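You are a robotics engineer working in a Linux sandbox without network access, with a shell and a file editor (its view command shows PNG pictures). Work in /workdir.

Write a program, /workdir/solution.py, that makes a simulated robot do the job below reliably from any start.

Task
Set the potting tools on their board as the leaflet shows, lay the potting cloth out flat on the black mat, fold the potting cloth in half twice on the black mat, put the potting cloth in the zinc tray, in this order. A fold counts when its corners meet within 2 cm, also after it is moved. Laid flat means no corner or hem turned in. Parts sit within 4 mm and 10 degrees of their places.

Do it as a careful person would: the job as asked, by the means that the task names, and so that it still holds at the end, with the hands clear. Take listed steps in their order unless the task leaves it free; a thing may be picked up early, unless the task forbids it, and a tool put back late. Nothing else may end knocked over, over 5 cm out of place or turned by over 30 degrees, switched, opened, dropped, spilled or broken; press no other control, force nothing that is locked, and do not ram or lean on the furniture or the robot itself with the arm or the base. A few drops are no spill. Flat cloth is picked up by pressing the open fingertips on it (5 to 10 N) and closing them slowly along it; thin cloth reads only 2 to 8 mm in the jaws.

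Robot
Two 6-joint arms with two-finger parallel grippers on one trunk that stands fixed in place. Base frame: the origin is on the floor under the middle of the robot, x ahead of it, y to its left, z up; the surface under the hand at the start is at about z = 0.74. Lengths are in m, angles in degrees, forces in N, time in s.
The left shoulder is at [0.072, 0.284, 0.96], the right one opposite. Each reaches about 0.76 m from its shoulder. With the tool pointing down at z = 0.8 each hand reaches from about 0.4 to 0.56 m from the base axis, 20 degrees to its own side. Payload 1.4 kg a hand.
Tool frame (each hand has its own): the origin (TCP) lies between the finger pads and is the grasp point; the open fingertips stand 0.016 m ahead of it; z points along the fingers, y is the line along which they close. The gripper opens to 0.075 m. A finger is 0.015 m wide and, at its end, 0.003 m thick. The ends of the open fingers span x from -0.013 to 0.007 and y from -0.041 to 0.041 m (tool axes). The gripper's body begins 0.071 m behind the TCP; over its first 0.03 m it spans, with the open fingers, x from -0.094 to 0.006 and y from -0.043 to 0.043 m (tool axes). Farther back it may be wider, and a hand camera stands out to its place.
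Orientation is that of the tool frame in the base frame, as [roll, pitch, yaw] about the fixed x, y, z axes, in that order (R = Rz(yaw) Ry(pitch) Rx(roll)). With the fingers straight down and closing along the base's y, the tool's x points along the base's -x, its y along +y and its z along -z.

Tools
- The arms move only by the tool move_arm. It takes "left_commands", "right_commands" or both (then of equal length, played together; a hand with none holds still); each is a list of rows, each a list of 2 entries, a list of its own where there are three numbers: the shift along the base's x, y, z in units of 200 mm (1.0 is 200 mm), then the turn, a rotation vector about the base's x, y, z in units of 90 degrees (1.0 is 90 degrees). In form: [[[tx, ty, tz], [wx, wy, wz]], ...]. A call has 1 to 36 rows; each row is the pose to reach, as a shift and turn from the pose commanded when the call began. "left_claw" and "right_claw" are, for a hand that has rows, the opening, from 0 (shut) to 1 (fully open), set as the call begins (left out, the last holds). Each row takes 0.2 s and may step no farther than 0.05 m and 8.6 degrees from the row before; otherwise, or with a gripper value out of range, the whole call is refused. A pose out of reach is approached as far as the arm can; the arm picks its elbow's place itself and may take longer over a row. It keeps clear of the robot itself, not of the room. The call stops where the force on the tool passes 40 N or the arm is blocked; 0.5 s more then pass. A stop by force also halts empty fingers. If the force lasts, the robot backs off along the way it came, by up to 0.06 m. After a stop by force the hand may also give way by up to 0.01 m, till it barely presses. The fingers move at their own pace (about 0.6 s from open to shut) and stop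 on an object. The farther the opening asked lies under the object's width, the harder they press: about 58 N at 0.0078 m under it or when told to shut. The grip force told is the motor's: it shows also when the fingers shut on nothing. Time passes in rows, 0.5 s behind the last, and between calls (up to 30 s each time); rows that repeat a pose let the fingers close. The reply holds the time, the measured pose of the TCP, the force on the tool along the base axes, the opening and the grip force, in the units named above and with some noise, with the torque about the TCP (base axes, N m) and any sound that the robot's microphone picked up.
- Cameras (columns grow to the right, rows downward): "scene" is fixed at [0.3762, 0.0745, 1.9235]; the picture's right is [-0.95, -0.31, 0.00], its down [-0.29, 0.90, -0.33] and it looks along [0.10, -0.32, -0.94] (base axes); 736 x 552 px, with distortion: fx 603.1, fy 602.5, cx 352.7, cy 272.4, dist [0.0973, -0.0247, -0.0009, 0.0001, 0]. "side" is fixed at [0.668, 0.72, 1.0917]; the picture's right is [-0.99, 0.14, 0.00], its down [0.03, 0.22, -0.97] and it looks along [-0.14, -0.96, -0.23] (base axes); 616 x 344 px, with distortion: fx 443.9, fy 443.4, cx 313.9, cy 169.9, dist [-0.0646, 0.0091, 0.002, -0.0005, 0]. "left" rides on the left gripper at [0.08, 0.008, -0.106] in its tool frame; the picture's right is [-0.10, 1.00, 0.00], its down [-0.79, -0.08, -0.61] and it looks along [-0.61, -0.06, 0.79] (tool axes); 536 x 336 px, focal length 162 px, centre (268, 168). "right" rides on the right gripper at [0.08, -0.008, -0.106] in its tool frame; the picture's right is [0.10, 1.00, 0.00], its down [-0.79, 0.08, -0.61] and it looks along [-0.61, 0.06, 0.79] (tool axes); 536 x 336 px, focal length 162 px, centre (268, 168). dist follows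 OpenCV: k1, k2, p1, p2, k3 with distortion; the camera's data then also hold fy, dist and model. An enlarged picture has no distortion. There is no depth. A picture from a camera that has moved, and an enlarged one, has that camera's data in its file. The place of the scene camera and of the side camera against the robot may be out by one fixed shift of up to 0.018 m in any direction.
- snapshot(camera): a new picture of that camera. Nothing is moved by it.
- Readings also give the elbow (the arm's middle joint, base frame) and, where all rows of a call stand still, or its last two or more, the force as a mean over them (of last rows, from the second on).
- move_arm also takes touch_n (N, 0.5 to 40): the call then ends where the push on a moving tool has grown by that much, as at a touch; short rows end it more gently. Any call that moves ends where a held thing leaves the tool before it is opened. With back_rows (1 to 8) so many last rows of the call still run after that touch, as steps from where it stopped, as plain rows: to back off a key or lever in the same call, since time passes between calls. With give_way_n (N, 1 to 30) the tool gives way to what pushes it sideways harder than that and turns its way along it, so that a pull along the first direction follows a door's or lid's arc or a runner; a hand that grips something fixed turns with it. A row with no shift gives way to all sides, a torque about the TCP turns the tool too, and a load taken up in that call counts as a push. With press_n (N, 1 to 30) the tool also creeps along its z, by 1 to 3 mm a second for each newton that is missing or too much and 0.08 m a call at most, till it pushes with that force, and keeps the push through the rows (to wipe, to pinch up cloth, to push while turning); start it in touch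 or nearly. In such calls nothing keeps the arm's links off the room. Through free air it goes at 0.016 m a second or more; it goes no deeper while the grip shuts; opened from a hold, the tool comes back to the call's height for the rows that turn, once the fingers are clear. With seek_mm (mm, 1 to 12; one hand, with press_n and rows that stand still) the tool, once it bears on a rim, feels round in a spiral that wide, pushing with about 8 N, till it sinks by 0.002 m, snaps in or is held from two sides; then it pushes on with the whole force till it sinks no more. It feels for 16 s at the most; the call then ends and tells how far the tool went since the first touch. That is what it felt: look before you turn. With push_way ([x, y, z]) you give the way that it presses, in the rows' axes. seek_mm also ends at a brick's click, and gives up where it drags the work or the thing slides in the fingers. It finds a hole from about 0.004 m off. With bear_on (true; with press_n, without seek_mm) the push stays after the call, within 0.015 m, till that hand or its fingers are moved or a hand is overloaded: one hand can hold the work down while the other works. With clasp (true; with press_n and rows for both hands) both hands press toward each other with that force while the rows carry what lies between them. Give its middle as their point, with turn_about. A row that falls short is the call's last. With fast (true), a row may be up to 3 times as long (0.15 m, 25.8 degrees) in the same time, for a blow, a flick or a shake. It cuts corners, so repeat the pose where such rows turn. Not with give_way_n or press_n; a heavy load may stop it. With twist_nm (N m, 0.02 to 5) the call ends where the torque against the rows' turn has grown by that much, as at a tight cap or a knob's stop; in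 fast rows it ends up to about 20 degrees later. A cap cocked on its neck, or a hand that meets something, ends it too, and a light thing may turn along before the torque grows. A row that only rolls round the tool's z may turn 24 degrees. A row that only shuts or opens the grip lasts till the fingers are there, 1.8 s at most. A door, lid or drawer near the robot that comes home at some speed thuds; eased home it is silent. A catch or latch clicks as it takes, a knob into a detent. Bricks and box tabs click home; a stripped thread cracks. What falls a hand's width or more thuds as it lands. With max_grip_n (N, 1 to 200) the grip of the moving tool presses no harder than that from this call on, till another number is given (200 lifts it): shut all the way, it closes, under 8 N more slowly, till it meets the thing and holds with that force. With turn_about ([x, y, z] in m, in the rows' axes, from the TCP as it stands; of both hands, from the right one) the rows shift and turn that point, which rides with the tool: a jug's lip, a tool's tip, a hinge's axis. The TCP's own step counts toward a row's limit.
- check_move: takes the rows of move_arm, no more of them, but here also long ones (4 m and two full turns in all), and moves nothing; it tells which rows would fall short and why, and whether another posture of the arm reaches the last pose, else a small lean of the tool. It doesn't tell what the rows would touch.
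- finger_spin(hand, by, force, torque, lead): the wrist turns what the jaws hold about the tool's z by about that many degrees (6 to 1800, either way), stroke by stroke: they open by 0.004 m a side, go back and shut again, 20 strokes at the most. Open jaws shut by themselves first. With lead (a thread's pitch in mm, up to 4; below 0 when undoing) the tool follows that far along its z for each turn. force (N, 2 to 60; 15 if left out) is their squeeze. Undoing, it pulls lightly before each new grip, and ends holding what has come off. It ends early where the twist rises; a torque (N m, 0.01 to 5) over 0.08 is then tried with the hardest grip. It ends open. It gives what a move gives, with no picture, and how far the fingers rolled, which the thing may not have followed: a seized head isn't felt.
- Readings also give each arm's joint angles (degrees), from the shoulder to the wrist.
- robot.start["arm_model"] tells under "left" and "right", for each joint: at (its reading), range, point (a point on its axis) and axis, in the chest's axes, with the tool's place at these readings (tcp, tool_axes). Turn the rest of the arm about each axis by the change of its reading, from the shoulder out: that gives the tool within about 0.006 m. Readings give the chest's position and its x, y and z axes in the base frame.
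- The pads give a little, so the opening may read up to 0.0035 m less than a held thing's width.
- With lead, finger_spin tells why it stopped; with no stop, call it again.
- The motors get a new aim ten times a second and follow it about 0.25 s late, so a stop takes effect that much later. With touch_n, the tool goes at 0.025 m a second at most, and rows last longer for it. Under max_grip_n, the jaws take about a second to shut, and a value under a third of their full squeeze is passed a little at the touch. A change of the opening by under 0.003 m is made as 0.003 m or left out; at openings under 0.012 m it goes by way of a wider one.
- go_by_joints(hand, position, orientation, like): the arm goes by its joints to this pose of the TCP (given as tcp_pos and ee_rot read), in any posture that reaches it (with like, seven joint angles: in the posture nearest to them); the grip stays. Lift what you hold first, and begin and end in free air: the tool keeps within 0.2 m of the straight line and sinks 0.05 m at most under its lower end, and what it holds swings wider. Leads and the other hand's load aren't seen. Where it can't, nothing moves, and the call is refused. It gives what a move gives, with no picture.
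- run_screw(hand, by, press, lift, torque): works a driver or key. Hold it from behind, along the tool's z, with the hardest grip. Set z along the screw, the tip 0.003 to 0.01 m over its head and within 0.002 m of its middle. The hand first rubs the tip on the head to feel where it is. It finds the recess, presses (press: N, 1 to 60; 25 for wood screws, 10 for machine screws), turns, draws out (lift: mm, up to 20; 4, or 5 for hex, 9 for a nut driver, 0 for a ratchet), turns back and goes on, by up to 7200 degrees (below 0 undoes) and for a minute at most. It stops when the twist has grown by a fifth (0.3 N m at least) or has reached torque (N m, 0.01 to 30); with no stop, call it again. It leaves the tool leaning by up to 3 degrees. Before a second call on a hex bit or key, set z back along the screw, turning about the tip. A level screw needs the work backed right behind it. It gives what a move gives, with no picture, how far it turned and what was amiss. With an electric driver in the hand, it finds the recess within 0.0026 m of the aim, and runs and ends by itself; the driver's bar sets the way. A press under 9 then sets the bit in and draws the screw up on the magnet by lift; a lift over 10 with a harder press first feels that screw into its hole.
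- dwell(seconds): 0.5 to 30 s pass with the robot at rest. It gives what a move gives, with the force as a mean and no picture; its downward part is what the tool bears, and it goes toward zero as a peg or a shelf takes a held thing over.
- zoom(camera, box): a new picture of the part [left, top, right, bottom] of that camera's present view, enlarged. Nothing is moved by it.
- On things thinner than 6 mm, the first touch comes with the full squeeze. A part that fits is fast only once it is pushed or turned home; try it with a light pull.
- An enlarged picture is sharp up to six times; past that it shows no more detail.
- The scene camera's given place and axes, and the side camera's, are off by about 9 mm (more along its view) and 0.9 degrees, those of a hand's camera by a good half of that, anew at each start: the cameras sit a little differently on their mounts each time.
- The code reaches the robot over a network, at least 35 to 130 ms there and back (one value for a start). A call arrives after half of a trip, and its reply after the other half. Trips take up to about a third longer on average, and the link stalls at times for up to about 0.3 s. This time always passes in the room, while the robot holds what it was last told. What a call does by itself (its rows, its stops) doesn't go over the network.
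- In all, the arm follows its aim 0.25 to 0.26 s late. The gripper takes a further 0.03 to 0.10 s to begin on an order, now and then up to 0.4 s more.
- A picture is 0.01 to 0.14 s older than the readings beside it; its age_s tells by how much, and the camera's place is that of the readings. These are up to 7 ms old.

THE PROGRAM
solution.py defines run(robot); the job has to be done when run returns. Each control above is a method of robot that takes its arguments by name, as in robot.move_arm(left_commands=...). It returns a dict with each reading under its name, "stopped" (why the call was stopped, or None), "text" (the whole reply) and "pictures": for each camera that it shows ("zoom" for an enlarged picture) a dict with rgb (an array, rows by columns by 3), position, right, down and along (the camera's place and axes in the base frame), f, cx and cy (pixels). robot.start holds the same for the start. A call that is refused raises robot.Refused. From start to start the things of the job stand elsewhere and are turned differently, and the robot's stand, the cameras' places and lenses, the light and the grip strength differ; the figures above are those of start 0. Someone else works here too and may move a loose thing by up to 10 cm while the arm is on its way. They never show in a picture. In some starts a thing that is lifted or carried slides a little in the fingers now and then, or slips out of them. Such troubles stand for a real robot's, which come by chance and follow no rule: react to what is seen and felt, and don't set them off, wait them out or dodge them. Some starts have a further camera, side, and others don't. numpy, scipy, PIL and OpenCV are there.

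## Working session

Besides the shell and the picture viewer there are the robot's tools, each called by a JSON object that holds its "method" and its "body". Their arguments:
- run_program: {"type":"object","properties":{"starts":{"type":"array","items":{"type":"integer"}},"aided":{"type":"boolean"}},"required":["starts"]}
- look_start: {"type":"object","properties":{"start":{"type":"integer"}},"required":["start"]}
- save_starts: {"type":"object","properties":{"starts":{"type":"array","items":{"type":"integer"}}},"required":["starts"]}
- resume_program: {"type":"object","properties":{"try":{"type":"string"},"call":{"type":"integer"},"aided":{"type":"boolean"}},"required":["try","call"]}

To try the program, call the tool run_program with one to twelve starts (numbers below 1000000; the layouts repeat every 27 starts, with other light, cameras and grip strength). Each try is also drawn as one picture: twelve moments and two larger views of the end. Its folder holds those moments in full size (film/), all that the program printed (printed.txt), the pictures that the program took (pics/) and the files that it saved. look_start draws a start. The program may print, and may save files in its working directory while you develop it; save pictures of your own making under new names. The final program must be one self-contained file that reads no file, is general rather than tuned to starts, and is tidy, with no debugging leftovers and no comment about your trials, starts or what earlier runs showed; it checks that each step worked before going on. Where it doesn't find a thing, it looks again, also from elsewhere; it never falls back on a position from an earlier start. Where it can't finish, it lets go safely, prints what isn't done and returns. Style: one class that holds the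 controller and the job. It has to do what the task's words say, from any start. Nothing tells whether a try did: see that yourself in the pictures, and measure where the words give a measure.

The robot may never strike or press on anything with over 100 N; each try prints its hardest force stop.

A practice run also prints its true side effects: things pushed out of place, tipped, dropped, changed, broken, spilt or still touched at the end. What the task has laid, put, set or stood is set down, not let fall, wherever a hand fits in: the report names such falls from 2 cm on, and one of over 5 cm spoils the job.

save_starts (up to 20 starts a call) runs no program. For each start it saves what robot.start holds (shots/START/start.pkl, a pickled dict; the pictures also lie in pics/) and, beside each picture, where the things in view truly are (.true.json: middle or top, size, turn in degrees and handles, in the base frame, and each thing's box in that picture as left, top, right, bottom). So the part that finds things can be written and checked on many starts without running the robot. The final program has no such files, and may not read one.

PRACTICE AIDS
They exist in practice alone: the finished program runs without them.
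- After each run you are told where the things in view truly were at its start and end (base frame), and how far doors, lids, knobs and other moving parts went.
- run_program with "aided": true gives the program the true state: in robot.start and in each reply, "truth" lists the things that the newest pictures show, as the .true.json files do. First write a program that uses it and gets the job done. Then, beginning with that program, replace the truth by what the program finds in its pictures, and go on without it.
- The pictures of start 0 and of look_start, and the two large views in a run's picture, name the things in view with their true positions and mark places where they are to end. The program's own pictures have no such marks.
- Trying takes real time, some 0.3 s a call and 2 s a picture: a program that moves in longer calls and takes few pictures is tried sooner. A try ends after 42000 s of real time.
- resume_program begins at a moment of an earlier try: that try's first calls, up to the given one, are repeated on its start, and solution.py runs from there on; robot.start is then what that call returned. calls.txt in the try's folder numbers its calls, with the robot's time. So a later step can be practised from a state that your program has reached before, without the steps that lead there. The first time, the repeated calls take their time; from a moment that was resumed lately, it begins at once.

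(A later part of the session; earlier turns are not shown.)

```bash
cd /workdir && cat src/g_arms.py src/h_plan.py
```

```text
class PottingJob:
    """Drives the two arms through the whole job."""

    def __init__(self, robot):
        self.robot = robot
        self.reading = robot.start
        self.errors = {h: np.zeros(len(ERROR_SPREAD)) for h in HANDS}
        self.band = {h: np.tile(FRICTION_BAND, (2, 1)) for h in HANDS}
        self.aim = {h: self.motor_angles(h) for h in HANDS}
        self.sense = {h: np.zeros(6) for h in HANDS}
        self.aim_lost = dict.fromkeys(HANDS, True)
        self.gains = {name: colour_gain(p["rgb"]) for name, p in robot.start["pictures"].items()}
        self.scene, self.scene_pose = camera_of(robot.start["pictures"]["scene"]), None
        self.mat = self.board = self.tray = None
        self.poses, self.rolls, self.handled, self.seated, self.decoys = {}, {}, set(), set(), []
        self.ground, self.heap, self.homes, self.spreads = None, [], {}, iter(range(45))

    # ------------------------------------------------------------ moving

    def motor_angles(self, hand):
        return solve_arm(hand, read_pose(self.reading, hand))[0]

    def where(self, hand):
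        return true_pose(hand, self.errors[hand], self.motor_angles(hand), self.sense[hand])

    def gap(self, hand):
        return self.reading[hand + "_finger_gap"]

    def angles_for(self, hand, T):
        """Motor angles that put the tool at these true poses, backlash aside, and their slack."""
        q, slack = solve_arm(hand, pose(p=-self.errors[hand][16:19]) @ T)
        q = q - joint_errors(self.errors[hand], q, 0.0)
        return q, np.minimum(slack + 0.07 * (slack > 0), np.minimum(q - JOINT_LOW, JOINT_HIGH - q).min(-1))

    def aims_along(self, hand, path):
        """Motor aims that lead each joint along a path through its friction band and backlash."""
        anchor, sense = self.motor_angles(hand), self.sense[hand].copy()
        play = self.errors[hand][6:12]
        lag = self.aim[hand] - anchor
        anchor = anchor + play * sense
        aims, senses = [], []
        for q in path:
            moving = np.abs(q - anchor) > 0.0015
            way = np.sign(q - anchor)
            band = np.where(way > 0, *self.band[hand]) * friction_load(q)
            stuck = np.clip(lag * way, band, 1.6 * band) if len(path) == 1 else band
            lag, sense, anchor = np.where(moving, way * stuck, lag), np.where(moving, way, sense), np.where(moving, q, anchor)
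            aims.append(np.clip(anchor - play * sense + lag, JOINT_LOW, JOINT_HIGH))
            senses.append(sense)
        return aims, senses

    def regain_aim(self, hand):
        """Aims the motors where they stand: a stop or a pressing move leaves their aim unknown."""
        self.aim[hand], self.aim_lost[hand] = self.motor_angles(hand), False
        try:
            self.reading = self.robot.go_by_joints(hand=hand, position=self.reading[hand + "_tcp_pos"], like=self.reading[hand + "_joint angles"],
                                                   orientation=self.reading[hand + "_ee_rot"])
        except self.robot.Refused:
            self.aim_lost[hand] = True

    def next_rows(self, goals, stretch):
        """Takes as many motor aims off the list as make one call; gives the rows and the last aims."""
        last = {h: self.aim[h] for h in goals[0]}
        origins = {h: tool_pose(h, q) for h, q in last.items()}
        rows, before = {h: [] for h in last}, {h: np.zeros((2, 3)) for h in last}
        for _ in range(36):
            for parts in itertools.count(1):
                aims = {h: q + (goals[0][h] - q) / parts for h, q in last.items()}
                row = {h: pose_change(origins[h], tool_pose(h, q)) for h, q in aims.items()}
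                if all((np.linalg.norm(row[h] - before[h], axis=1) <= stretch * ROW_LIMITS).all() for h in last):
                    break
            last, before = aims, row
            for h in last:
                rows[h].append((row[h] / ROW_UNITS[:, None]).tolist())
            if parts == 1:
                goals.pop(0)
            if not goals or max(norm(r[1]) for r in row.values()) > 2.4:
                break
        return rows, last

    def play(self, paths, claws=None, still=1, free=False, **options):
        """Runs joint paths of one or both hands together; returns why it was stopped, or None."""
        for h in paths:
            if self.aim_lost[h] and "press_n" not in options:
                self.regain_aim(h)
        plans = {h: self.aims_along(h, p) for h, p in paths.items()}
        goals = [{h: plans[h][0][min(i, len(p) - 1)] for h, p in paths.items()} for i in range(max(map(len, paths.values())) + still)]
        start, stopped, short = {h: self.motor_angles(h) for h in paths}, None, False
        while goals and not stopped:
            rows, aims = self.next_rows(goals, 3 if options.get("fast") else 1)
            call = {h + "_commands": r for h, r in rows.items()}
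            call.update({h + "_claw": float(np.clip(gap / FULL_GAP, 0, 1)) for h, gap in (claws or {}).items()})
            self.reading, claws = self.robot.move_arm(**call, **options), None
            self.aim.update(aims)
            short = short or "short by" in self.reading["text"]
            behind = max(np.abs(self.motor_angles(h) - aims[h]).max() for h in paths) > 0.09 or shortfall(self.reading) > 0.03
            stopped = self.reading["stopped"] or ("blocked" if short and behind else None)
        for h in paths:
            q, sense = self.motor_angles(h), plans[h][1][-1]
            self.aim_lost[h] = bool(stopped or short or "press_n" in options or self.aim_lost[h])
            moved = np.abs(q - start[h]) > 0.003
            self.sense[h] = np.where(moved, np.sign(q - start[h]) if stopped else sense, self.sense[h])
            if free and still and not self.aim_lost[h]:
                self.learn_friction(h, [start[h], *paths[h]], sense)
        return stopped

    def learn_friction(self, hand, path, sense):
        """Follows how far each joint trails its aim, up and down, after it has moved slowly through free air."""
        q = self.motor_angles(hand)
        slow = ((q - path[0]) * sense > 0.006) & (np.abs(path[-1] - path[-2]) < 0.06)
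        seen = np.clip((self.aim[hand] - q) * sense / friction_load(q), 0.2 * FRICTION_BAND, 2.2 * FRICTION_BAND)
        self.band[hand] += 0.25 * np.array([slow & (sense > 0), slow & (sense < 0)]) * (seen - self.band[hand])

    def line(self, hand, goal, step=0.04, start=None):
        """Joint path of a straight move, one entry for each 0.2 s."""
        start = self.where(hand) if start is None else start
        count = math.ceil(max(norm(goal[:3, 3] - start[:3, 3]) / step, norm(turn_of(inverse(start) @ goal)) / 0.13, 1e-9))
        return list(self.angles_for(hand, np.array([blend(start, goal, (i + 1) / count) for i in range(count)]))[0])

    def swing(self, hand, goal, start=None):
        """Joint path with all joints turning evenly to these motor angles."""
        start = self.motor_angles(hand) if start is None else start
        poses = [tool_pose(hand, start + (goal - start) * s) for s in np.linspace(0, 1, 9)]
        steps = [inverse(A) @ B for A, B in zip(poses, poses[1:])]
        count = math.ceil(8 * max(max(norm(S[:3, 3]) / 0.045, norm(turn_of(S)) / 0.136) for S in steps) + 1e-9)
        return [start + (goal - start) * (i + 1) / count for i in range(count)]

    def settle(self, hand, goal, within=0.0012, tries=4):
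        """Nudges the tool until it rests at a pose, its height less strictly."""
        for _ in range(tries):
            shift, twist = pose_change(self.where(hand), goal)
            if (norm(shift * [1, 1, 0.4]) < within and norm(twist) < 0.02) or self.play({hand: [self.angles_for(hand, goal)[0]]}):
                break

    # ------------------------------------------------------------ looking

    def picture(self, name, box=None):
        """A developed picture with the camera at its best known pose and the robot blanked out."""
        if box is None:
            cam = camera_of(self.robot.snapshot(camera=name)["pictures"][name])
            if self.gains.get(name) is None:
                self.gains[name] = colour_gain(cam.rgb)
        else:
            cam = camera_of(self.robot.zoom(camera=name, box=[int(round(b)) for b in box])["pictures"]["zoom"])
        if name in HANDS:
            cam.angles, cam.sense = solve_arm(name, cam.T @ inverse(MOUNT[name]))[0], self.sense[name].copy()
            cam.T = true_pose(name, self.errors[name], cam.angles, cam.sense) @ true_mount(name, self.errors[name])
        elif self.scene_pose is not None:
            cam.T = self.scene_pose
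        gain = self.gains[name]
        return cover(develop(cam, np.ones(3) if gain is None else gain), self.robot_mask(cam, name))

    def pixels_of(self, name, points):
        """Where points would show in a camera's whole picture, and that picture's size."""
        if name in HANDS:
            return project(NS(T=self.where(name) @ true_mount(name, self.errors[name]), **HAND_LENS), points), 2 * HAND_LENS["c"] + 1
        return project(moved_camera(self.scene, self.scene_pose), points), np.array(self.scene.rgb.shape[1::-1])

    def zoom_on(self, name, points):
        """An enlarged picture that holds these points."""
        pixels, size = self.pixels_of(name, np.reshape(points, (-1, 3)))
        return self.picture(name, [*np.clip(pixels.min(0), 0, size - 30), *np.clip(pixels.max(0), 30, size)])

    def lookouts(self):
        """Takes each hand in turn to places high over the table and yields it there, for a look from elsewhere."""
        for hand in HANDS:
            for q in self.calibration_poses(hand, 3):
                self.play({hand: self.way_to(hand, q)}, still=3, free=True)
                yield hand
            self.park()

    def robot_mask(self, cam, name):
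        mask = np.zeros(cam.rgb.shape[:2], np.uint8)
        paint_hull(mask, cam, box_corners(*PLATFORM))
        for hand in HANDS:
            T = cam.T @ inverse(true_mount(hand, self.errors[hand])) if hand == name else self.where(hand)
            for block in hand_blocks(self.gap(hand)):
                paint_hull(mask, cam, apply(T, block))
            if hand != name:
                joints = np.vstack([SHOULDER[hand] - 0.08 * UP, arm_joints(hand, self.motor_angles(hand))])
                for a, b in zip(joints, joints[1:]):
                    paint_hull(mask, cam, np.vstack([box_corners(a, 0.035), box_corners(b, 0.035)]))
        return cv2.dilate(mask, np.ones((5, 5), np.uint8))

    def survey(self):
        """Finds mat, board and tray in the scene camera and fits that camera's pose to them; tells whether it could."""
        cam = self.picture("scene")
        mat, board = find_mat(cam)[0], find_board(cam)[0]
        if mat is None or board is None:
            return False

        def views(v):
            c, b = moved_camera(cam, nudged(cam.T, v)), slid(board, v[9:])
            return [(c, slid(mat, v[6:9]), MAT_EDGES, None), (c, b, lambda: board_edges(c, b), None)]

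        fit = fit_outlines(views, [0.015] * 3 + [0.012] * 3 + [0.02, 0.02, 0.05] * 2, (8, 5, 3, 2))
        self.scene_pose, self.mat, self.board = nudged(cam.T, fit.v), slid(mat, fit.v[6:9]), slid(board, fit.v[9:])
        self.tray = find_tray(moved_camera(cam, self.scene_pose))[0]
        log('survey %.2f' % fit.share)  # DEV
        return self.tray is not None and fit.share > 0.3

    def sight_landmarks(self, hand, cam, reaches):
        """Fits the pose of a hand's camera to the mat and the board."""
        T = true_pose(hand, self.errors[hand], cam.angles, cam.sense) @ true_mount(hand, self.errors[hand])

        def views(v):
            c = moved_camera(cam, nudged(T, v))
            return [(c, self.mat, MAT_EDGES, None), (c, self.board, lambda: board_edges(c, self.board), None)]

        fit = fit_outlines(views, np.repeat([0.06, 0.02], 3), reaches)
        return NS(hand=hand, angles=cam.angles, sense=cam.sense, covariance=fit.covariance, from_mat=inverse(self.mat) @ nudged(T, fit.v))

    def calibration_poses(self, hand, count):
        """Well spread postures, high over the table, from which the hand camera sees the mat's edges."""
        rng = np.random.default_rng(0)
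        rim = apply(self.mat, MAT_EDGES[0].points[::6])
        options = []
        for _ in range(1500):
            p = np.r_[self.mat[:2, 3] + rng.uniform(-0.42, 0.42, 2), rng.uniform(0.94, 1.02)]
            out = heading(p - SHOULDER[hand])
            T = pose(hand_axes(out + rng.uniform(-1.6, 1.6), rng.uniform(0, 0.7), out + rng.uniform(-1.2, 1.2)), p)
            q, slack = solve_arm(hand, T)
            if slack < 0.1 or p[0] < 0.27 or SIDE[hand] * p[1] < -0.2 or abs(out) > 1.3 or not self.clear_of_leaflet(p, 0.14):
                continue
            v = apply(inverse(T @ MOUNT[hand]), rim)
            n = v[:, :2] / np.maximum(v[:, 2:], 1e-3)
            seen = (np.abs(n[:, 0]) < 1.6) & (np.abs(n[:, 1]) < 1.0) & ((n[:, 1] < -0.1) | (np.abs(n[:, 0]) > 0.8))
            options.append((seen.mean(), q))
        options = np.array([q for _, q in sorted(options, key=lambda o: -o[0])[:max(3 * count, len(options) // 2)]])
        chosen, scale = [options[0]], np.array([1.5, 1.5, 1.0, 1.0, 1.5, 0.6])
        while len(chosen) < count:
            chosen.append(options[np.min([np.linalg.norm((options - c) * scale, axis=1) for c in chosen], 0).argmax()])
        route = [min(chosen, key=lambda q: q[0])]
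        while len(route) < count:
            route.append(min((q for q in chosen if not any(q is r for r in route)), key=lambda q: np.abs(q - route[-1]).max()))
        return route

    def clear_of_leaflet(self, p, margin):
        return True if self.board is None else (apply(inverse(self.table_frame()), p)[0] < 0.27 - margin + 0.05)

    def table_frame(self):
        """The mat's pose turned so that its x points from the robot toward the back of the table."""
        across = unit(self.board[:2, 3] - self.tray[:2, 3])
        yaw = heading(self.mat[:, 0])
        yaw += round(wrap(heading(across) - math.pi / 2 - yaw) / (math.pi / 2)) * math.pi / 2
        return flat_pose(*self.mat[:3, 3], yaw)

    def fit_arms(self, sightings, tips):
        """Fits both arms' errors and the place of the surveyed table to the hand cameras' poses and fingertip pixels."""
        size = len(ERROR_SPREAD)
        spread = np.r_[ERROR_SPREAD, ERROR_SPREAD, 0.025, 0.025, 0.02]
        noise = np.diag([0.004 ** 2] * 3 + [0.001 ** 2] * 3)
        whiten = [np.linalg.inv(np.linalg.cholesky(s.covariance + noise)) for s in sightings]

        def misses(w):
            errors, mat = dict(zip(HANDS, (w * spread)[:-3].reshape(2, size))), slid(self.mat, (w * spread)[-3:])
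            mounts = {h: true_mount(h, errors[h]) for h in HANDS}
            out = [(project(NS(T=mounts[h], **HAND_LENS), TIP_CORNERS) - tips[h]).ravel() / 0.3 for h in HANDS]
            for s, W in zip(sightings, whiten):
                model = true_pose(s.hand, errors[s.hand], s.angles, s.sense) @ mounts[s.hand]
                out.append(W @ pose_change(mat @ s.from_mat, model)[::-1].ravel())
            return np.concatenate([w] + [miss / (1 + miss @ miss / 40) ** 0.35 for miss in out])

        start = np.r_[self.errors["left"], self.errors["right"], 0, 0, 0] / spread
        result = optimize.least_squares(misses, start, method="lm", xtol=1e-4, ftol=1e-4)
        v = result.x * spread
        move = slid(self.mat, v[-3:]) @ inverse(self.mat)
        self.errors = dict(zip(HANDS, v[:-3].reshape(2, size)))
        self.scene_pose, self.mat, self.board, self.tray = (move @ T for T in (self.scene_pose, self.mat, self.board, self.tray))
        self.tip_miss = result.fun[len(spread):len(spread) + 8] * 0.3  # DEV
        return np.linalg.norm(result.fun[len(spread) + 8:].reshape(-1, 6), axis=1)

    def calibrate(self):
        """Each hand looks at the table from several postures; that gives its arm's errors and the scene camera's."""
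        views = {hand: [] for hand in HANDS}
        for hand in HANDS:
            for q in self.calibration_poses(hand, 9):
                self.play({hand: self.swing(hand, q)}, still=4, free=True)
                views[hand].append(self.picture(hand))
            self.park([hand])
            self.gains[hand] = np.median([g for g in (colour_gain(cam.rgb) for cam in views[hand]) if g is not None], 0)
            for cam in views[hand]:
                cover(develop(cam, self.gains[hand]), cam.covered)
        tips = {hand: fingertip_pixels(hand, views[hand]) for hand in HANDS}
        for reaches in ((30, 20, 12, 7, 4, 2), (8, 4, 2)):
            sightings = [self.sight_landmarks(hand, cam, reaches) for hand in HANDS for cam in views[hand]]
            misses = self.fit_arms(sightings, tips)
        log('calib %.1f' % misses.max())  # DEV

    # ------------------------------------------------------------ keeping clear

    def solids(self, skip=()):
        found = {"platform": [solid(pose(p=PLATFORM[0]), PLATFORM[1])]}
        found["table"] = [solid(pose(p=[0, 0, TABLE_Z - 0.1]), (3, 3, 0.1))]
        found.update(self.furniture(), **self.item_solids(), heap=self.heap)
        return [s for name, parts in found.items() if name not in skip for s in parts]

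    def furniture(self):
        F = self.table_frame()
        rim = [solid(self.tray @ pose(p=[*(TRAY_HALF * side), 0]), (*np.where(side, 0.002, TRAY_HALF), TRAY_RIM))
               for side in ((1, 0), (-1, 0), (0, 1), (0, -1))]
        return {"board": [solid(shifted(self.board, -UP * 0.02), (*BOARD_HALF, 0.02))], "tray": rim,
                "leaflet": [solid(F @ pose(turn([0, 0.55, 0]), [0.38, 0.335, 0.1]), (0.06, 0.25, 0.17))],
                "wall": [solid(F @ pose(p=[0.97, 0, 0]), (0.5, 3, 3))]}

    def item_solids(self):
        return {item.name: [solid(self.poses[item.name] @ s.T, s.half, s.radius) for s in item.solids] for item in KIT if item.name in self.poses}

    def clearance(self, hand, T, q, gap, skip=(), load=None):
        """Least distance of an arm, at true tool poses T with angles q, from the things round it and the other arm."""
        balls = hand_balls(gap) if load is None else np.vstack([hand_balls(gap), load])
        centres, solids = placed(T, balls[:, :3]), self.solids(skip)
        links, link_radii = arm_balls(hand, q)
        least = np.minimum(least_distance(solids, centres, balls[:, 3]), least_distance(solids, links, link_radii))
        if OTHER[hand] not in skip:
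            other = OTHER[hand]
            theirs = hand_balls(self.gap(other))[::3]
            others, other_radii = arm_balls(other, self.motor_angles(other))
            others = np.vstack([others, apply(self.where(other), theirs[:, :3]), SHOULDER[other], SHOULDER[other] - 0.06 * UP])
            other_radii = np.r_[other_radii, theirs[:, 3] + 0.01, 0.06, 0.06]
            mine, radii = np.concatenate([centres[:, ::3], links], 1), np.r_[balls[::3, 3] + 0.01, link_radii]
            for centre, radius in zip(others, other_radii):
                least = np.minimum(least, (np.linalg.norm(mine - centre, axis=2) - radii).min(1) - radius)
        foot = solid(pose(p=SHOULDER[hand] - 0.05 * UP), (0, 0, 0.1), 0.055)
        return np.minimum(least, least_distance([foot], centres, balls[:, 3]))

    def pose_quality(self, hand, T, gap, skip=(), load=None):
        """Joint slack and clearance for true tool poses; poses out of reach get no clearance."""
        q, slack = self.angles_for(hand, T)
        room, ok = np.full(len(T), -1.0), slack > 0.02
        if ok.any():
            room[ok] = self.clearance(hand, T[ok], q[ok], gap, skip, load)
        return slack, room

    def way_to(self, hand, goal, gap=0.0, load=None, skip=()):
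        """Joint path to these motor angles, by way of a raised posture where the direct way is not clear."""
        start, width = self.motor_angles(hand), max(gap, self.gap(hand))

        def room(route):
            q = np.concatenate([np.linspace(a, b, int(np.abs(b - a).max() / 0.04) + 2) for a, b in zip(route, route[1:])])
            T = np.array([true_pose(hand, self.errors[hand], x, 0.0) for x in q])
            clear = self.clearance(hand, T, q, width, skip, load)
            from_start, to_goal = (np.linalg.norm(T[:, :3, 3] - T[i, :3, 3], axis=1) for i in (0, -1))
            wanted = np.minimum(0.03, np.minimum(clear[0] - 0.004 + 0.1 * from_start, clear[-1] - 0.004 + 0.1 * to_goal))
            return (clear - wanted).min()

        def raised(q, by):
            return np.clip(q - by * np.array([0, 1.0, 0.2, -0.8, 0, 0]), JOINT_LOW + 0.05, JOINT_HIGH - 0.05)

        def folded(q):
            return np.r_[q[0], PARKED[1:4] - [0.25, 0, 0.25], PARKED[4], q[5]]

        routes = [[start, goal]] + [[start, raised((start + goal) / 2, by), goal] for by in (0.2, 0.45)]
        routes += [[start, raised(start, by), raised(goal, by), goal] for by in (0.2, 0.45)]
        routes += [[start, raised(start, 0.25), folded(start), folded(goal), raised(goal, 0.25), goal]]
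        route = next((r for r in routes if room(r) >= 0), None) or max(routes, key=room)
        return [q for a, b in zip(route, route[1:]) for q in self.swing(hand, b, a)]

    def travel(self, hand, T, gap=None, load=None, skip=(), **options):
        """Takes an arm clear of everything to a tool pose, setting its opening on the way."""
        path = self.way_to(hand, self.angles_for(hand, T)[0], gap or 0.0, load, skip)
        return self.play({hand: path}, None if gap is None else {hand: gap}, free=True, **options)

    def park(self, hands=HANDS):
        """Folds arms out to their sides, clear of the table and of the scene camera's view."""
        for group in [hands] + 2 * [[h] for h in hands]:
            paths = {h: self.swing(h, PARKED) if self.mat is None else self.way_to(h, PARKED) for h in group if not self.parked(h)}
            if paths:
                self.play(paths, free=True)

    def parked(self, hand):
        return np.abs(self.motor_angles(hand) - PARKED).max() < 0.1

    def arms_apart(self, poses, gap=0.01):
        """Least distance between the two arms at these tool poses (n x 4 x 4 for each)."""
        balls, sets = hand_balls(gap)[::2], []
        for h in HANDS:
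            links, radii = arm_balls(h, self.angles_for(h, poses[h])[0])
            sets.append(np.concatenate([placed(poses[h], balls[:, :3]), links], 1))
        radii, (a, b) = np.r_[balls[:, 3] + 0.004, radii], sets
        squares = (a ** 2).sum(2)[:, :, None] + (b ** 2).sum(2)[:, None] - 2 * a @ b.transpose(0, 2, 1)
        return (np.sqrt(np.maximum(squares, 0)) - radii[:, None] - radii).min((1, 2))

    def tip(self, hand):
        return apply(self.where(hand), FINGERTIP)

    def plan_carry(self, hand, points, start, wishes, hinge=None, others=None):
        """Tool poses, near the wished axes, that lead the fingertips from a start pose through points; and their cost.

        A hinge is the tool axis that lies along a held crease; others are the other hand's poses at the same times."""
        last, body = self.angles_for(hand, start)[0][None], hand_balls(0.01)
        body, turns = body[body[:, 2] < -0.005], NEAR_TURNS if hinge is None else hinge_turns(hinge)
        totals, layers = np.zeros(1), []
        for i, (p, wish) in enumerate(zip(points, wishes)):
            if hinge is None:
                T = tip_poses(np.concatenate([wish @ turns, turn([0, 0, heading(p - SHOULDER[hand])]) @ STANCES]), p)
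                cost = 0.7 * (2 - T[:, :3, 1] @ wish[:, 1] - T[:, :3, 2] @ wish[:, 2])
            else:
                T = tip_poses(wish @ turns, p)
                cost = 6 * (1 - T[:, :3, :3] @ hinge @ (wish @ hinge)) + (6 if i == len(points) - 1 else 2.5 if i > len(points) - 7 else 0.5) * (1 - T[:, :3, 2] @ wish[:, 2])
            q, slack = self.angles_for(hand, T)
            cost += 3 * np.maximum(0.2 - slack, 0)
            best = np.argsort(cost + 100 * (slack < 0.04))[:min(250, (slack >= 0.04).sum())]
            if not len(best):
                return None, math.inf
            T, q = T[best], q[best]
            room = self.clearance(hand, T, q, 0.01, skip=("table", OTHER[hand]))
            room = np.minimum(room, (placed(T, body[:, :3])[..., 2] - body[:, 3]).min(1) - MAT_Z + 0.018)
            cost = cost[best] + 60 * np.maximum(0.028 - room, 0) + 50 * (room < 0.008)
            if others is not None:
                cost += crowding(self.arms_apart({hand: T, OTHER[hand]: others[i][None]})) / 2
            steps = totals + 3 * (((q[:, None] - last) * [1, 1, 1, 1, 1, 0.6]) ** 2).sum(2)
            layers.append((T, steps.argmin(1)))
            totals, last = steps.min(1) + cost, q
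        k, poses = totals.argmin(), []
        for T, back in layers[::-1]:
            poses.insert(0, T[k])
            k = back[k]
        return poses, float(totals.min())

    def follow(self, plans, step=0.03, **options):
        """Leads one or both hands through their poses in step with each other."""
        last, paths = {h: self.where(h) for h in plans}, {h: [] for h in plans}
        for goals in zip(*plans.values()):
            goals = dict(zip(plans, goals))
            count = max(len(self.line(h, goals[h], step, last[h])) for h in plans)
            for h in plans:
                between = [blend(last[h], goals[h], (i + 1) / count) for i in range(count)]
                tips = np.linspace(apply(last[h], FINGERTIP), apply(goals[h], FINGERTIP), count + 1)[1:]
                paths[h] += list(self.angles_for(h, tip_poses(np.array(between)[:, :3, :3], tips))[0])
            last = goals
        return self.play(paths, **{"free": True, **options})

    def plan_routes(self, starts, routes, axes=None, creased=False):
        """Plans the fingertips' polylines from start poses; axes are the wished tool axes at their corners."""
        plans, costs, tasks = {}, {}, {}
        points, at = waypoints([[apply(starts[h], FINGERTIP), *routes[h]] for h in routes], 0.06)
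        for h, p in zip(routes, points):
            marks = [pose(R) for R in [starts[h][:3, :3], *(axes[h] if axes else [starts[h][:3, :3]] * len(routes[h]))]]
            wishes = [blend(marks[math.ceil(s) - 1], marks[math.ceil(s)], s - math.ceil(s) + 1)[:3, :3] for s in at]
            tasks[h] = (h, p, starts[h], wishes, unit(np.cross(starts[h][:3, 1], UP)) @ starts[h][:3, :3] if creased else None)
            plans[h], costs[h] = self.plan_carry(*tasks[h])
            if costs[h] >= 50:
                return plans, costs[h]
        if len(plans) == 2 and crowding(self.arms_apart({h: np.array(plans[h]) for h in HANDS})).any():
            for h in (*HANDS, HANDS[0]):
                plans[h], costs[h] = self.plan_carry(*tasks[h], plans[OTHER[h]])
        return plans, sum(costs.values())

    def carry(self, routes, axes=None, step=0.03, **options):
        """Leads the fingertips of one or both hands along polylines; returns False if there is no clear way."""
        plans, cost = self.plan_routes({h: self.where(h) for h in routes}, routes, axes)
        if cost < 50:
            self.follow(plans, step, **options)
        return cost < 50

    def passable(self, plans):
        """Whether the robot itself finds the hands' way through these poses clear of its body and of its other arm."""
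        rows = {}
        for h, poses in plans.items():
            origin = tool_pose(h, self.aim[h])
            goals = [tool_pose(h, q) for q in self.angles_for(h, np.array(poses))[0]]
            rows[h + "_commands"] = [(pose_change(origin, T) / ROW_UNITS[:, None]).tolist() for T in goals[:36]]
        try:
            return shortfall(self.robot.check_move(**rows)) < 0.004
        except self.robot.Refused:
            return True
```

```bash
cd /workdir && sed -n 192,262p src/p_cloth.py
```

```text
    def lay_down(self, options, length, grips):
        """Trails the hanging cloth of this length onto the mat at the first place that the arms can serve; gives that place."""
        starts, platform = {h: self.where(h) for h in grips}, solid(pose(p=PLATFORM[0]), PLATFORM[1] + [0, 0, 1])
        for option, drag in [(o, d) for o in options[:4] for d in (0.07, 0.035, 0.0)] + [(o, 0.0) for o in options[4:12]]:
            steps = [(-length - drag - 0.015, length + 0.035, 0, 0), (-length - drag + 0.125, length - 0.04, 0, 0), *LANDING]
            routes, axes, aside = {}, {}, across(option.way)
            for h, grip in grips.items():
                upright = turn(UP * (heading(-option.way) - grip.inward)) @ grip.pose[:3, :3]
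                routes[h] = [lift_to(option.ends[h] + s * option.way + pull * option.side * SIDE[h] * aside, MAT_Z + z) for s, z, pull, _ in steps]
                axes[h] = [turn(-tilt * lift_to(aside, 0.0)) @ upright for *_, tilt in steps]
            if any(distance_to(platform, route[0]) < 0.025 for route in routes.values()):
                continue
            plans, cost = self.plan_routes(starts, routes, axes)
            if cost < 50 and self.passable(plans):
                log('   lay', 'way %.0f' % np.degrees(heading(option.way)), 'cost %.2f %.1f' % (option.cost, cost), 'drag', drag, 'len %.2f' % length, list(option.ends.values()))  # DEV
                self.follow(plans, 0.03, free=False)
                return option
            if cost < 50: log('   impassable')  # DEV
        return None

    # ------------------------------------------------------------ spreading the cloth

    def reach_for(self, hand, spots):
        """How hard it is for a hand to pinch each spot, and where: one that is too far off has to be stroked nearer first."""
        count, ground = len(spots.hem), self.ground_costs()
        efforts = [self.pinch_options(hand, spots.points[k], heading(spots.along[k]), PINCH_GAP)[1].min() for k in np.arange(1, count + 1, 3) % count]
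        efforts, handy = np.repeat(efforts, 3)[:count], ground.origin + 0.01 * np.argwhere((ground.room > 0.05) & (ground.cost < 2))
        handy = np.vstack([handy[np.linalg.norm(handy - SHOULDER[hand][:2], axis=1) < EASY_REACH], SHOULDER[hand][:2]])
        excess, nearest = cKDTree(handy).query(spots.points)
        away = np.min([np.linalg.norm(spots.points - SHOULDER[h][:2], axis=1) for h in HANDS], 0)
        fetched = (efforts >= 50) & (excess > 0.01) & (excess < 0.16) & (away < 0.67)
        return np.where(fetched, 3 + 40 * excess, efforts), np.where(fetched[:, None], handy[nearest], spots.points)

    def choose_grips(self, view, trailing, rng, noise, both=True):
        """The two spots of the outline that are most worth holding, each with its hand; or else one spot."""
        def grip(hand, k, T):
            return NS(spot=spots.points[k], point=places[hand][k], along=spots.along[k], hem=spots.hem[k], pose=T)

        spots, worth, places = edge_spots(view), {}, {}
        liking = ndimage.gaussian_filter1d(rng.normal(0, 5 * noise, len(spots.hem)), 7, mode="wrap")
        liking += np.clip(3 * (spots.points - view.middle) @ trailing, -0.25, 0.1)
        for hand in HANDS:
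            efforts, places[hand] = self.reach_for(hand, spots)
            worth[hand] = spots.worth + liking - 0.15 * efforts
        span = places["left"][:, None] - places["right"]
        score = (worth["left"][:, None] + worth["right"] + hold_worth(spots)
                 + np.interp(span[..., 1] / (np.linalg.norm(span, axis=2) + 1e-9), [-0.5, -0.3, 1.0], [-50, -0.6, 0]))
        best, near = NS(score=-1.5, grips=None), np.linalg.norm(spots.points[:, None] - spots.points, axis=2) < 0.025
        for _ in range(25 * both):
            i, k = np.unravel_index(score.argmax(), score.shape)
            if score[i, k] < best.score:
                break
            pair = {"left": i, "right": k}
            poses, cost = self.pinch_pair({h: places[h][pair[h]] for h in HANDS}, {h: heading(spots.along[pair[h]]) for h in HANDS}, PINCH_GAP, 0.2)
            rating = score[i, k] - 0.3 * crowding(self.arms_apart({h: poses[h][None] for h in HANDS}, PINCH_GAP))[0]
            if cost < 50 and rating > best.score:
                best = NS(score=rating, grips={h: grip(h, pair[h], poses[h]) for h in HANDS})
                best.text = 'score %.2f worth %.1f %.1f hold %.1f len %.3f dir %d cost %.1f fetch %s' % (score[i, k], spots.worth[i], spots.worth[k], hold_worth(spots)[i, k], norm(spots.points[i] - spots.points[k]), np.degrees(heading(span[i, k])), cost, [int(1e3 * norm(g.point - g.spot)) for g in best.grips.values()])  # DEV
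            score[np.ix_(near[i], near[k])] = -math.inf
        if best.grips:
            log('   pair', best.text)  # DEV
            return best.grips
        hand = max(HANDS, key=lambda h: worth[h].max())
        k = worth[hand].argmax()
        poses, costs = self.pinch_options(hand, places[hand][k], heading(spots.along[k]), PINCH_GAP)
        return {hand: grip(hand, k, poses[costs.argmin()])} if costs.min() < 50 else None

    def grip_anew(self, hand, grip, camera):
        """The grip at about the same place as a camera shows the cloth now, or None."""
        view = self.look_at_cloth(camera, grip.point, 0.13)
```

```bash
cd /workdir && cat src/e_cloth_vision.py src/r_job.py
```

```text
# ---------------------------------------------------------------- seeing the cloth

CLOTH_SIDE = 0.376
STRIPE_PERIOD, STRIPE_WIDTH = 0.0463, 0.003
STRIPE_INSETS = np.arange(-0.006, 0.0101, 0.002)
PLAN_STEP, SPOT_STEP = 0.001, 0.006
PINCH_GAP, FOLD_GAP, STROKE_GAP, HEM_INSET = 0.045, 0.05, 0.02, 0.014
OPEN_INSET, RIDGE_INSET, RIDGE_GAP = 0.022, 0.082, 0.036
FLAT_FLAW, STROKE_LAG, HEAP_SHARE = 0.007, 0.004, 0.22
# What a pinch is worth at so much from a corner. It leaves a lasting crease, which curls a corner that is too near.
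CORNER_WORTH = ((0.03, 0.044, 0.052, 0.072, 0.085, 0.11), (-2.0, 0.0, 0.9, 1.0, 0.3, 0.0))
HALF_SIDE, RIDGE, EASY_REACH = CLOTH_SIDE / 2, 0.024, 0.52
TOW_HEIGHT, PINCH_FORCE = 0.035, 7
# How the fingertips land outspread cloth: how far from their last place and how high they are, how far each hand pulls outward, and
# how far the fingers are tilted ahead. Only when the cloth is taut does the hem in front of the hands come to lie forward.
LANDING = ((-0.09, 0.12, 0.02, 0.45), (-0.01, 0.07, 0.02, 0.45), (0.014, 0.05, 0.02, 0.45), (0.012, 0.03, 0.02, 0.45),
           (0.0, 0.005, 0.02, 0.45), (0.0, 0.005, 0.0, 0.45))
# How the fingertips lay down cloth that hangs from a crease: how far from their last place and how high they are, how far the fingers
# are tilted toward the trailing cloth, and how the crease slants. Four layers fan out as they hang; a long, slanted drag gathers them.
FIRST_FOLD = ((0.24, 0.202, 0, 0), (0.22, 0.182, 0, 0), (0.14, 0.152, 0, 0), (0.105, 0.131, 0, 0), (0.065, 0.096, 0, 0),
              (0.02, 0.037, 0.8, 0), (0.0, 0.0095, 0.8, 0))
SECOND_FOLD = ((0.325, 0.208, 0.95, 0.24), (0.32, 0.188, 0.95, 0.24), (0.12, 0.141, 0.95, 0.24), (0.07, 0.094, 0.95, 0.17),
               (0.02, 0.035, 0.73, 0), (0.0, 0.01, 0.73, 0))


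def across(v):
    """The level vector a quarter turn to the left."""
    v = np.asarray(v, float)
    return np.stack([-v[..., 1], v[..., 0]], -1)


def map_value(ground, layer, points):
    i = np.clip(np.round((np.asarray(points)[..., :2] - ground.origin) / 0.01).astype(int), 0, len(layer) - 1)
    return layer[i[..., 0], i[..., 1]]


def plan_points(middle, half):
    ticks = np.arange(-half, half, PLAN_STEP)
    return np.stack(np.meshgrid(middle[0] + ticks, middle[1] + ticks), -1)


def plan_sample(view, layer, points):
    return sample(layer, (np.asarray(points)[..., :2] - view.origin) / PLAN_STEP)


def cloth_view(origin, tones, unknown, near=None):
    """The cloth in a plan of colour tones: its mask, its outline (anticlockwise, every 2 mm) and its stripes."""
    smooth = cv2.GaussianBlur(tones, (0, 0), 1.0)
    warm = (smooth[..., 0] - smooth[..., 1] > 0.17) & (smooth[..., 0] > 0.035) & (smooth[..., 0] < 0.6) & (smooth[..., 2] > 3.45) & ~unknown
    warm = cv2.morphologyEx(warm.astype(np.uint8), cv2.MORPH_OPEN, np.ones((5, 5), np.uint8))
    contours = cv2.findContours(cv2.morphologyEx(warm, cv2.MORPH_CLOSE, np.ones((3, 3), np.uint8)), cv2.RETR_EXTERNAL,
                                cv2.CHAIN_APPROX_NONE)[0]
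    contours = [c for c in contours if cv2.contourArea(c) > 0.002 / PLAN_STEP ** 2]
    if not contours:
        return None
    contour = max(contours, key=lambda c: cv2.contourArea(c) if near is None
                  else cv2.pointPolygonTest(c, ((near - origin) / PLAN_STEP).tolist(), True))
    mask = cv2.fillPoly(np.zeros_like(warm), [contour], 1).astype(np.float32)
    line = ndimage.gaussian_filter1d(contour[:, 0].astype(float), 1.5, axis=0, mode="wrap")
    line = line if cv2.contourArea(contour, True) > 0 else line[::-1]
    run = np.r_[0, np.cumsum(np.linalg.norm(np.diff(line, axis=0, append=line[:1]), axis=1))]
    outline = np.stack([np.interp(np.arange(0, run[-1], 2.0), run[:-1], c, period=run[-1]) for c in line.T], 1)
    view = NS(origin=np.asarray(origin), mask=mask, red=smooth[..., 0].copy(), bright=smooth[..., 2].copy(),
              outline=origin + outline * PLAN_STEP, share=float(mask.sum()) * (PLAN_STEP / CLOTH_SIDE) ** 2,
              middle=origin + np.argwhere(mask).mean(0)[::-1] * PLAN_STEP,
              depth=cv2.distanceTransform(mask.astype(np.uint8), cv2.DIST_L2, 5) * PLAN_STEP,
              unknown=cv2.dilate(unknown.astype(np.float32), np.ones((9, 9), np.uint8)))
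    view.corners = outline_corners(view)
    return view


def stripe_match(view, grid, along, inward, phases):
    """How well the stripes in grids (n x along x inward) fit those by a hem, with the cross stripes at the best of these phases."""
    def stripes(ticks, firsts):
        return np.exp(-0.5 * (((ticks - firsts[:, None] + STRIPE_PERIOD / 2) % STRIPE_PERIOD - STRIPE_PERIOD / 2) / STRIPE_WIDTH) ** 2)

    models = (stripes(along, phases)[:, None, :, None] + stripes(inward, STRIPE_INSETS)[:, None]).reshape(-1, len(along) * len(inward)).T
    grid = grid.reshape(-1, len(models), 2)
    inside, red = plan_sample(view, view.depth, grid) > 0.002, np.minimum(plan_sample(view, view.red, grid), 0.25)
    count = inside.sum(1, keepdims=True) + 1e-9
    red = (red - (red * inside).sum(1, keepdims=True) / count) * inside
    spread = inside @ models ** 2 - (inside @ models) ** 2 / count
    scores = red @ models / np.sqrt((red ** 2).sum(1, keepdims=True) * np.maximum(spread, 0) + 1e-9)
    return scores.max(1) * (inside.mean(1) > 0.6)


def outline_corners(view):
    """The points of the outline that stick out, each rated as a corner of the cloth's own (0 to 1)."""
    P = view.outline
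    ahead, behind = (np.roll(P, -s * 15, 0) - np.roll(P, -s * 2, 0) for s in (1, -1))
    opening = np.arctan2((across(ahead) * behind).sum(1), (ahead * behind).sum(1)) % (2 * math.pi)
    chord = np.linalg.norm(np.roll(P, -10, 0) - np.roll(P, 10, 0), axis=1) + (opening > 2.5)
    corners, ticks = [], np.arange(0.003, 0.059, 0.002)
    for i in np.flatnonzero((chord == ndimage.minimum_filter1d(chord, 17, mode="wrap")) & (opening < 2.4)):
        lines, bend = [], 0.0
        for s in (1, -1):
            arc = P[(i + s * np.arange(3, 20)) % len(P)]
            _, spread, axes = np.linalg.svd(arc - arc.mean(0))
            lines.append((arc.mean(0), axes[0] * np.sign(axes[0] @ (arc[-1] - arc[0]))))
            bend = max(bend, spread[1] / math.sqrt(len(arc)))
        (a, u), (b, v) = lines
        angle = math.atan2(across(u) @ v, u @ v) % (2 * math.pi)
        tip = a + u * (across(v) @ (b - a)) / (across(v) @ u) if 0.5 < angle < 2.5 else P[i]
        blunt = float(np.linalg.norm(P - tip, axis=1).min())
        tip = tip if blunt < 0.008 else P[i]
        stripes = stripe_match(view, tip + ticks[:, None, None] * u + ticks[:, None] * v, ticks, ticks, STRIPE_INSETS)[0]
        own = (np.clip((stripes - 0.35) / 0.35, 0, 1) * np.clip(1.5 - abs(angle - math.pi / 2) / 0.4, 0, 1)
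               * np.clip(1.6 - blunt / 0.006, 0, 1) * np.clip(1.6 - bend / 0.002, 0.2, 1))
        if not plan_sample(view, view.unknown, P[None, i:i + 1])[0, 0]:
            pointed = np.clip((0.108 - norm(P[i - 30] - P[(i + 30) % len(P)])) / 0.024, 0, 1)
            corners.append(NS(tip=tip, own=float(own), pointed=float(pointed)))
    return corners


def edge_spots(view):
    """Places for a pinch, every 6 mm along the outline: how much the edge there looks like a hem, and how near a corner may be."""
    P = view.outline
    smooth = ndimage.uniform_filter1d(P, 15, axis=0, mode="wrap")[::3]
    chords = (np.roll(P, -13, 0) - np.roll(P, 13, 0))[::3]
    along = chords / np.linalg.norm(chords, axis=1, keepdims=True)
    ticks, phases, match = np.arange(-0.03, 0.031, 0.002), np.arange(0, STRIPE_PERIOD, 0.002), 0.0
    for depths in (np.arange(0.003, 0.036, 0.002), np.arange(0.003, 0.059, 0.002)):
        grid = smooth[:, None, None] + ticks[:, None, None] * along[:, None, None] + depths[:, None] * across(along)[:, None, None]
        match = match + stripe_match(view, grid, ticks, depths, phases) / 2
    hem = np.clip((match - 0.5) / 0.25, 0, 1) * np.clip((np.linalg.norm(chords, axis=1) - 0.046) / 0.004, 0, 1)
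    points = smooth + across(along) * (HEM_INSET + 0.008 * (1.2 - hem))[:, None]
    footing = plan_sample(view, view.depth, points[:, None] + np.array([-0.5, 0.5])[:, None] * PINCH_GAP * along[:, None]).min(1)
    seen = plan_sample(view, view.unknown, smooth[None])[0] == 0
    by_corners = np.array([max(c.own, 0.5 * c.pointed) * np.interp(np.linalg.norm(points - c.tip, axis=1), *CORNER_WORTH) for c in view.corners] + [0 * hem])
    worth = hem + by_corners.max(0) + by_corners.min(0) - 100 * np.maximum(0.009 - footing, 0) - 3 * ~seen
    return NS(edge=smooth, points=points, along=along, hem=hem * seen, worth=worth)


def hold_worth(spots):
    """For each two spots, what it is worth to hold both. Most if they lie on opposite hems, and a third hem runs close by between them."""
    first, count, span = np.arange(len(spots.hem))[:, None], len(spots.hem), spots.points - spots.points[:, None]
    length, steps, flaws = np.linalg.norm(span, axis=2) + 1e-9, (first.T - first) % count, np.cumsum(np.tile(1 - spots.hem, 2))
    facing = spots.hem[:, None] * np.interp((across(spots.along)[:, None] * span).sum(2) / length, [-0.2, 0.0, 0.7, 0.93, 0.985], [0, 0.3, 0.4, 0.7, 1])
    run = SPOT_STEP * steps
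    close_by = np.interp(SPOT_STEP * (flaws[first + steps] - flaws[first]), [0.1, 0.3], [1, 0]) * np.interp(run - length, [0.12, 0.26], [1, 0])
    full_width = np.interp(length, [0.28, 0.3, 0.325, 0.37, 0.41], [-0.25, 0.1, 1, 1, 0])
    return (1.5 * facing * facing.T * full_width * (1 + np.maximum(close_by, close_by.T))
            + np.interp(length, [0.1, 0.11, 0.17, 0.3, 0.38, 0.43], [-50, -0.3, 0.3, 0.75, 0.75, -0.5]))


def hem_corners(view):
    """Where the lines along the four sides of a roughly oblong outline meet, anticlockwise."""
    P = view.outline
    corners = cv2.boxPoints(cv2.minAreaRect((P * 1000).astype(np.float32))) / 1000.0
    corners = corners[np.argsort([heading(c - view.middle) for c in corners])]
    for scale in (0.02, 0.012, 0.007, 0.004, 0.003):
        lines = []
        for a, b in zip(corners, np.roll(corners, -1, 0)):
            u = unit(b - a)
            along, inward = (P - a) @ u, (P - a) @ across(u)
            weight = (np.abs(along - norm(b - a) / 2) < norm(b - a) / 2 - 0.008) / (1 + (inward / scale) ** 2) + 1e-9
            slope, offset = np.polyfit(along, inward, 1, w=weight)
            lines.append((a + offset * across(u), u + slope * across(u)))
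        corners = np.array([a + u * (across(v) @ (b - a)) / (across(v) @ u) for (a, u), (b, v) in zip(lines[-1:] + lines, lines)])
    return corners


def squareness(view):
    """The corners of an outspread cloth, how much is missing at each, and how much each side and diagonal is short."""
    corners = hem_corners(view)
    for corner in view.corners:
        k = np.linalg.norm(corners - corner.tip, axis=1).argmin()
        if corner.own > 0.5 and norm(corners[k] - corner.tip) < 0.02:
            corners[k] = corner.tip
    sides = np.roll(corners, -1, 0) - corners
    tree = cKDTree(view.outline)
    marks = corners[:, None] + np.linspace(0.1, 0.9, 25)[:, None] * sides[:, None]
    notches = (tree.query(marks)[0] * (plan_sample(view, view.mask, marks) < 0.5)).max(1)
    found = NS(corners=corners, middle=corners.mean(0), missing=tree.query(corners)[0], notches=notches,
               short=CLOTH_SIDE - np.linalg.norm(sides, axis=1),
               slack=CLOTH_SIDE * math.sqrt(2) - np.linalg.norm(np.roll(corners, 2, 0) - corners, axis=1))
    found.flaw = max(found.missing.max(), notches.max(), np.abs(found.short).max(), 0.7 * found.slack.max(), 0.25 * (0.995 - view.share))
    return found


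def rolled_side(view, state, trailing):
    """The side of an outspread cloth that is pleated or rolled under and whether its hem shows, or None. It is seldom the side that trailed."""
    spots, hems, plain = edge_spots(view), np.zeros(4), np.zeros(4)
    for k, (a, b) in enumerate(zip(state.corners, np.roll(state.corners, -1, 0))):
        hems[k] = spots.hem[cKDTree(spots.edge).query(a + np.outer(np.linspace(0.1, 0.9, 25), b - a))[1]].mean()
        plain[k] = hems[k] + sum(c.own for c in view.corners if min(norm(c.tip - a), norm(c.tip - b)) < 0.02) / 4 - across(unit(b - a)) @ trailing / 2
    k = int(state.short.argmax())
    k = min((k - 1) % 4, (k + 1) % 4, key=lambda side: plain[side])
    return (k, hems[k] > 0.7) if state.short.max() > (0.027 if hems[k] > 0.7 else 0.014) else None


def inset_point(view, point, inward, inset):
    """The place this far inside the cloth's edge, on the line through a point near that edge."""
    line = point + np.outer(np.arange(-0.03, 0.03, 0.0005), inward)
    return line[(plan_sample(view, view.mask, line[None])[0] > 0.5).argmax()] + inset * inward


def oblong(view, closed):
    """The folded cloth's corners, anticlockwise from the edge that about faces a direction; its sides; and how far it is from a rectangle."""
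    corners = hem_corners(view)
    corners = np.roll(corners, -int(np.argmax([across(unit(a - b)) @ closed for a, b in zip(corners, np.roll(corners, -1, 0))])), 0)
    sides = np.roll(corners, -1, 0) - corners
    marks = corners[:, None] + np.linspace(0.08, 0.92, 25)[:, None] * sides[:, None]
    skew = abs(norm(corners[0] - corners[2]) - norm(corners[1] - corners[3]))
    return NS(corners=corners, middle=corners.mean(0), sides=np.linalg.norm(sides, axis=1), facing=across(unit(sides[2] - sides[0])),
              ragged=cKDTree(view.outline).query(marks)[0].max(1), skew=skew)


def towed(corners, point, by):
    """Where a flat thing with these corners goes when it is drawn at a point, and how far it turns."""
    swing, spread = 0.0, 0.28 * ((corners - corners.mean(0)) ** 2).sum(1).mean()
    for _ in range(5):
        arm = point - corners.mean(0)
        step = across(arm) @ by / 5 / (spread + arm @ arm)
        corners, point, swing = point + by / 5 + (corners - point) @ turn(step * UP)[:2, :2].T, point + by / 5, swing + step
    return corners, swing

    # ------------------------------------------------------------ the job

    def take_bearings(self):
        """Finds mat, board and tray and measures the arms against them; tells whether it found them."""
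        self.park()
        if not any(self.survey() for _ in range(3)):
            return False
        self.calibrate()
        self.review()
        return True

    def fill_board(self):
        self.clear_board()
        return self.set_tools()

    def put_cloth_away(self):
        """Lays the cloth out, folds it twice and puts it in the tray; it begins anew where a step has not worked."""
        self.clear_tray()
        dev_stage(self, 'items')  # DEV
        for _ in range(4):
            closed = self.fold_once()
            creases = None if closed is None else self.fold_again(closed)
            if creases is not None and self.stow_cloth(creases):
                return True
        return False

    def perform(self):
        """Takes the steps in their order until one fails; gives those that are not done."""
        steps = {"finding mat, board and tray": self.take_bearings, "setting the tools on their board": self.fill_board,
                 "laying out and folding the cloth and putting it in the tray": self.put_cloth_away}
        undone = list(itertools.dropwhile(lambda name: steps[name](), steps))
        if self.homes and not self.return_furniture():
            undone.append("putting board and tray back in their places")
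        self.park()
        return undone
```

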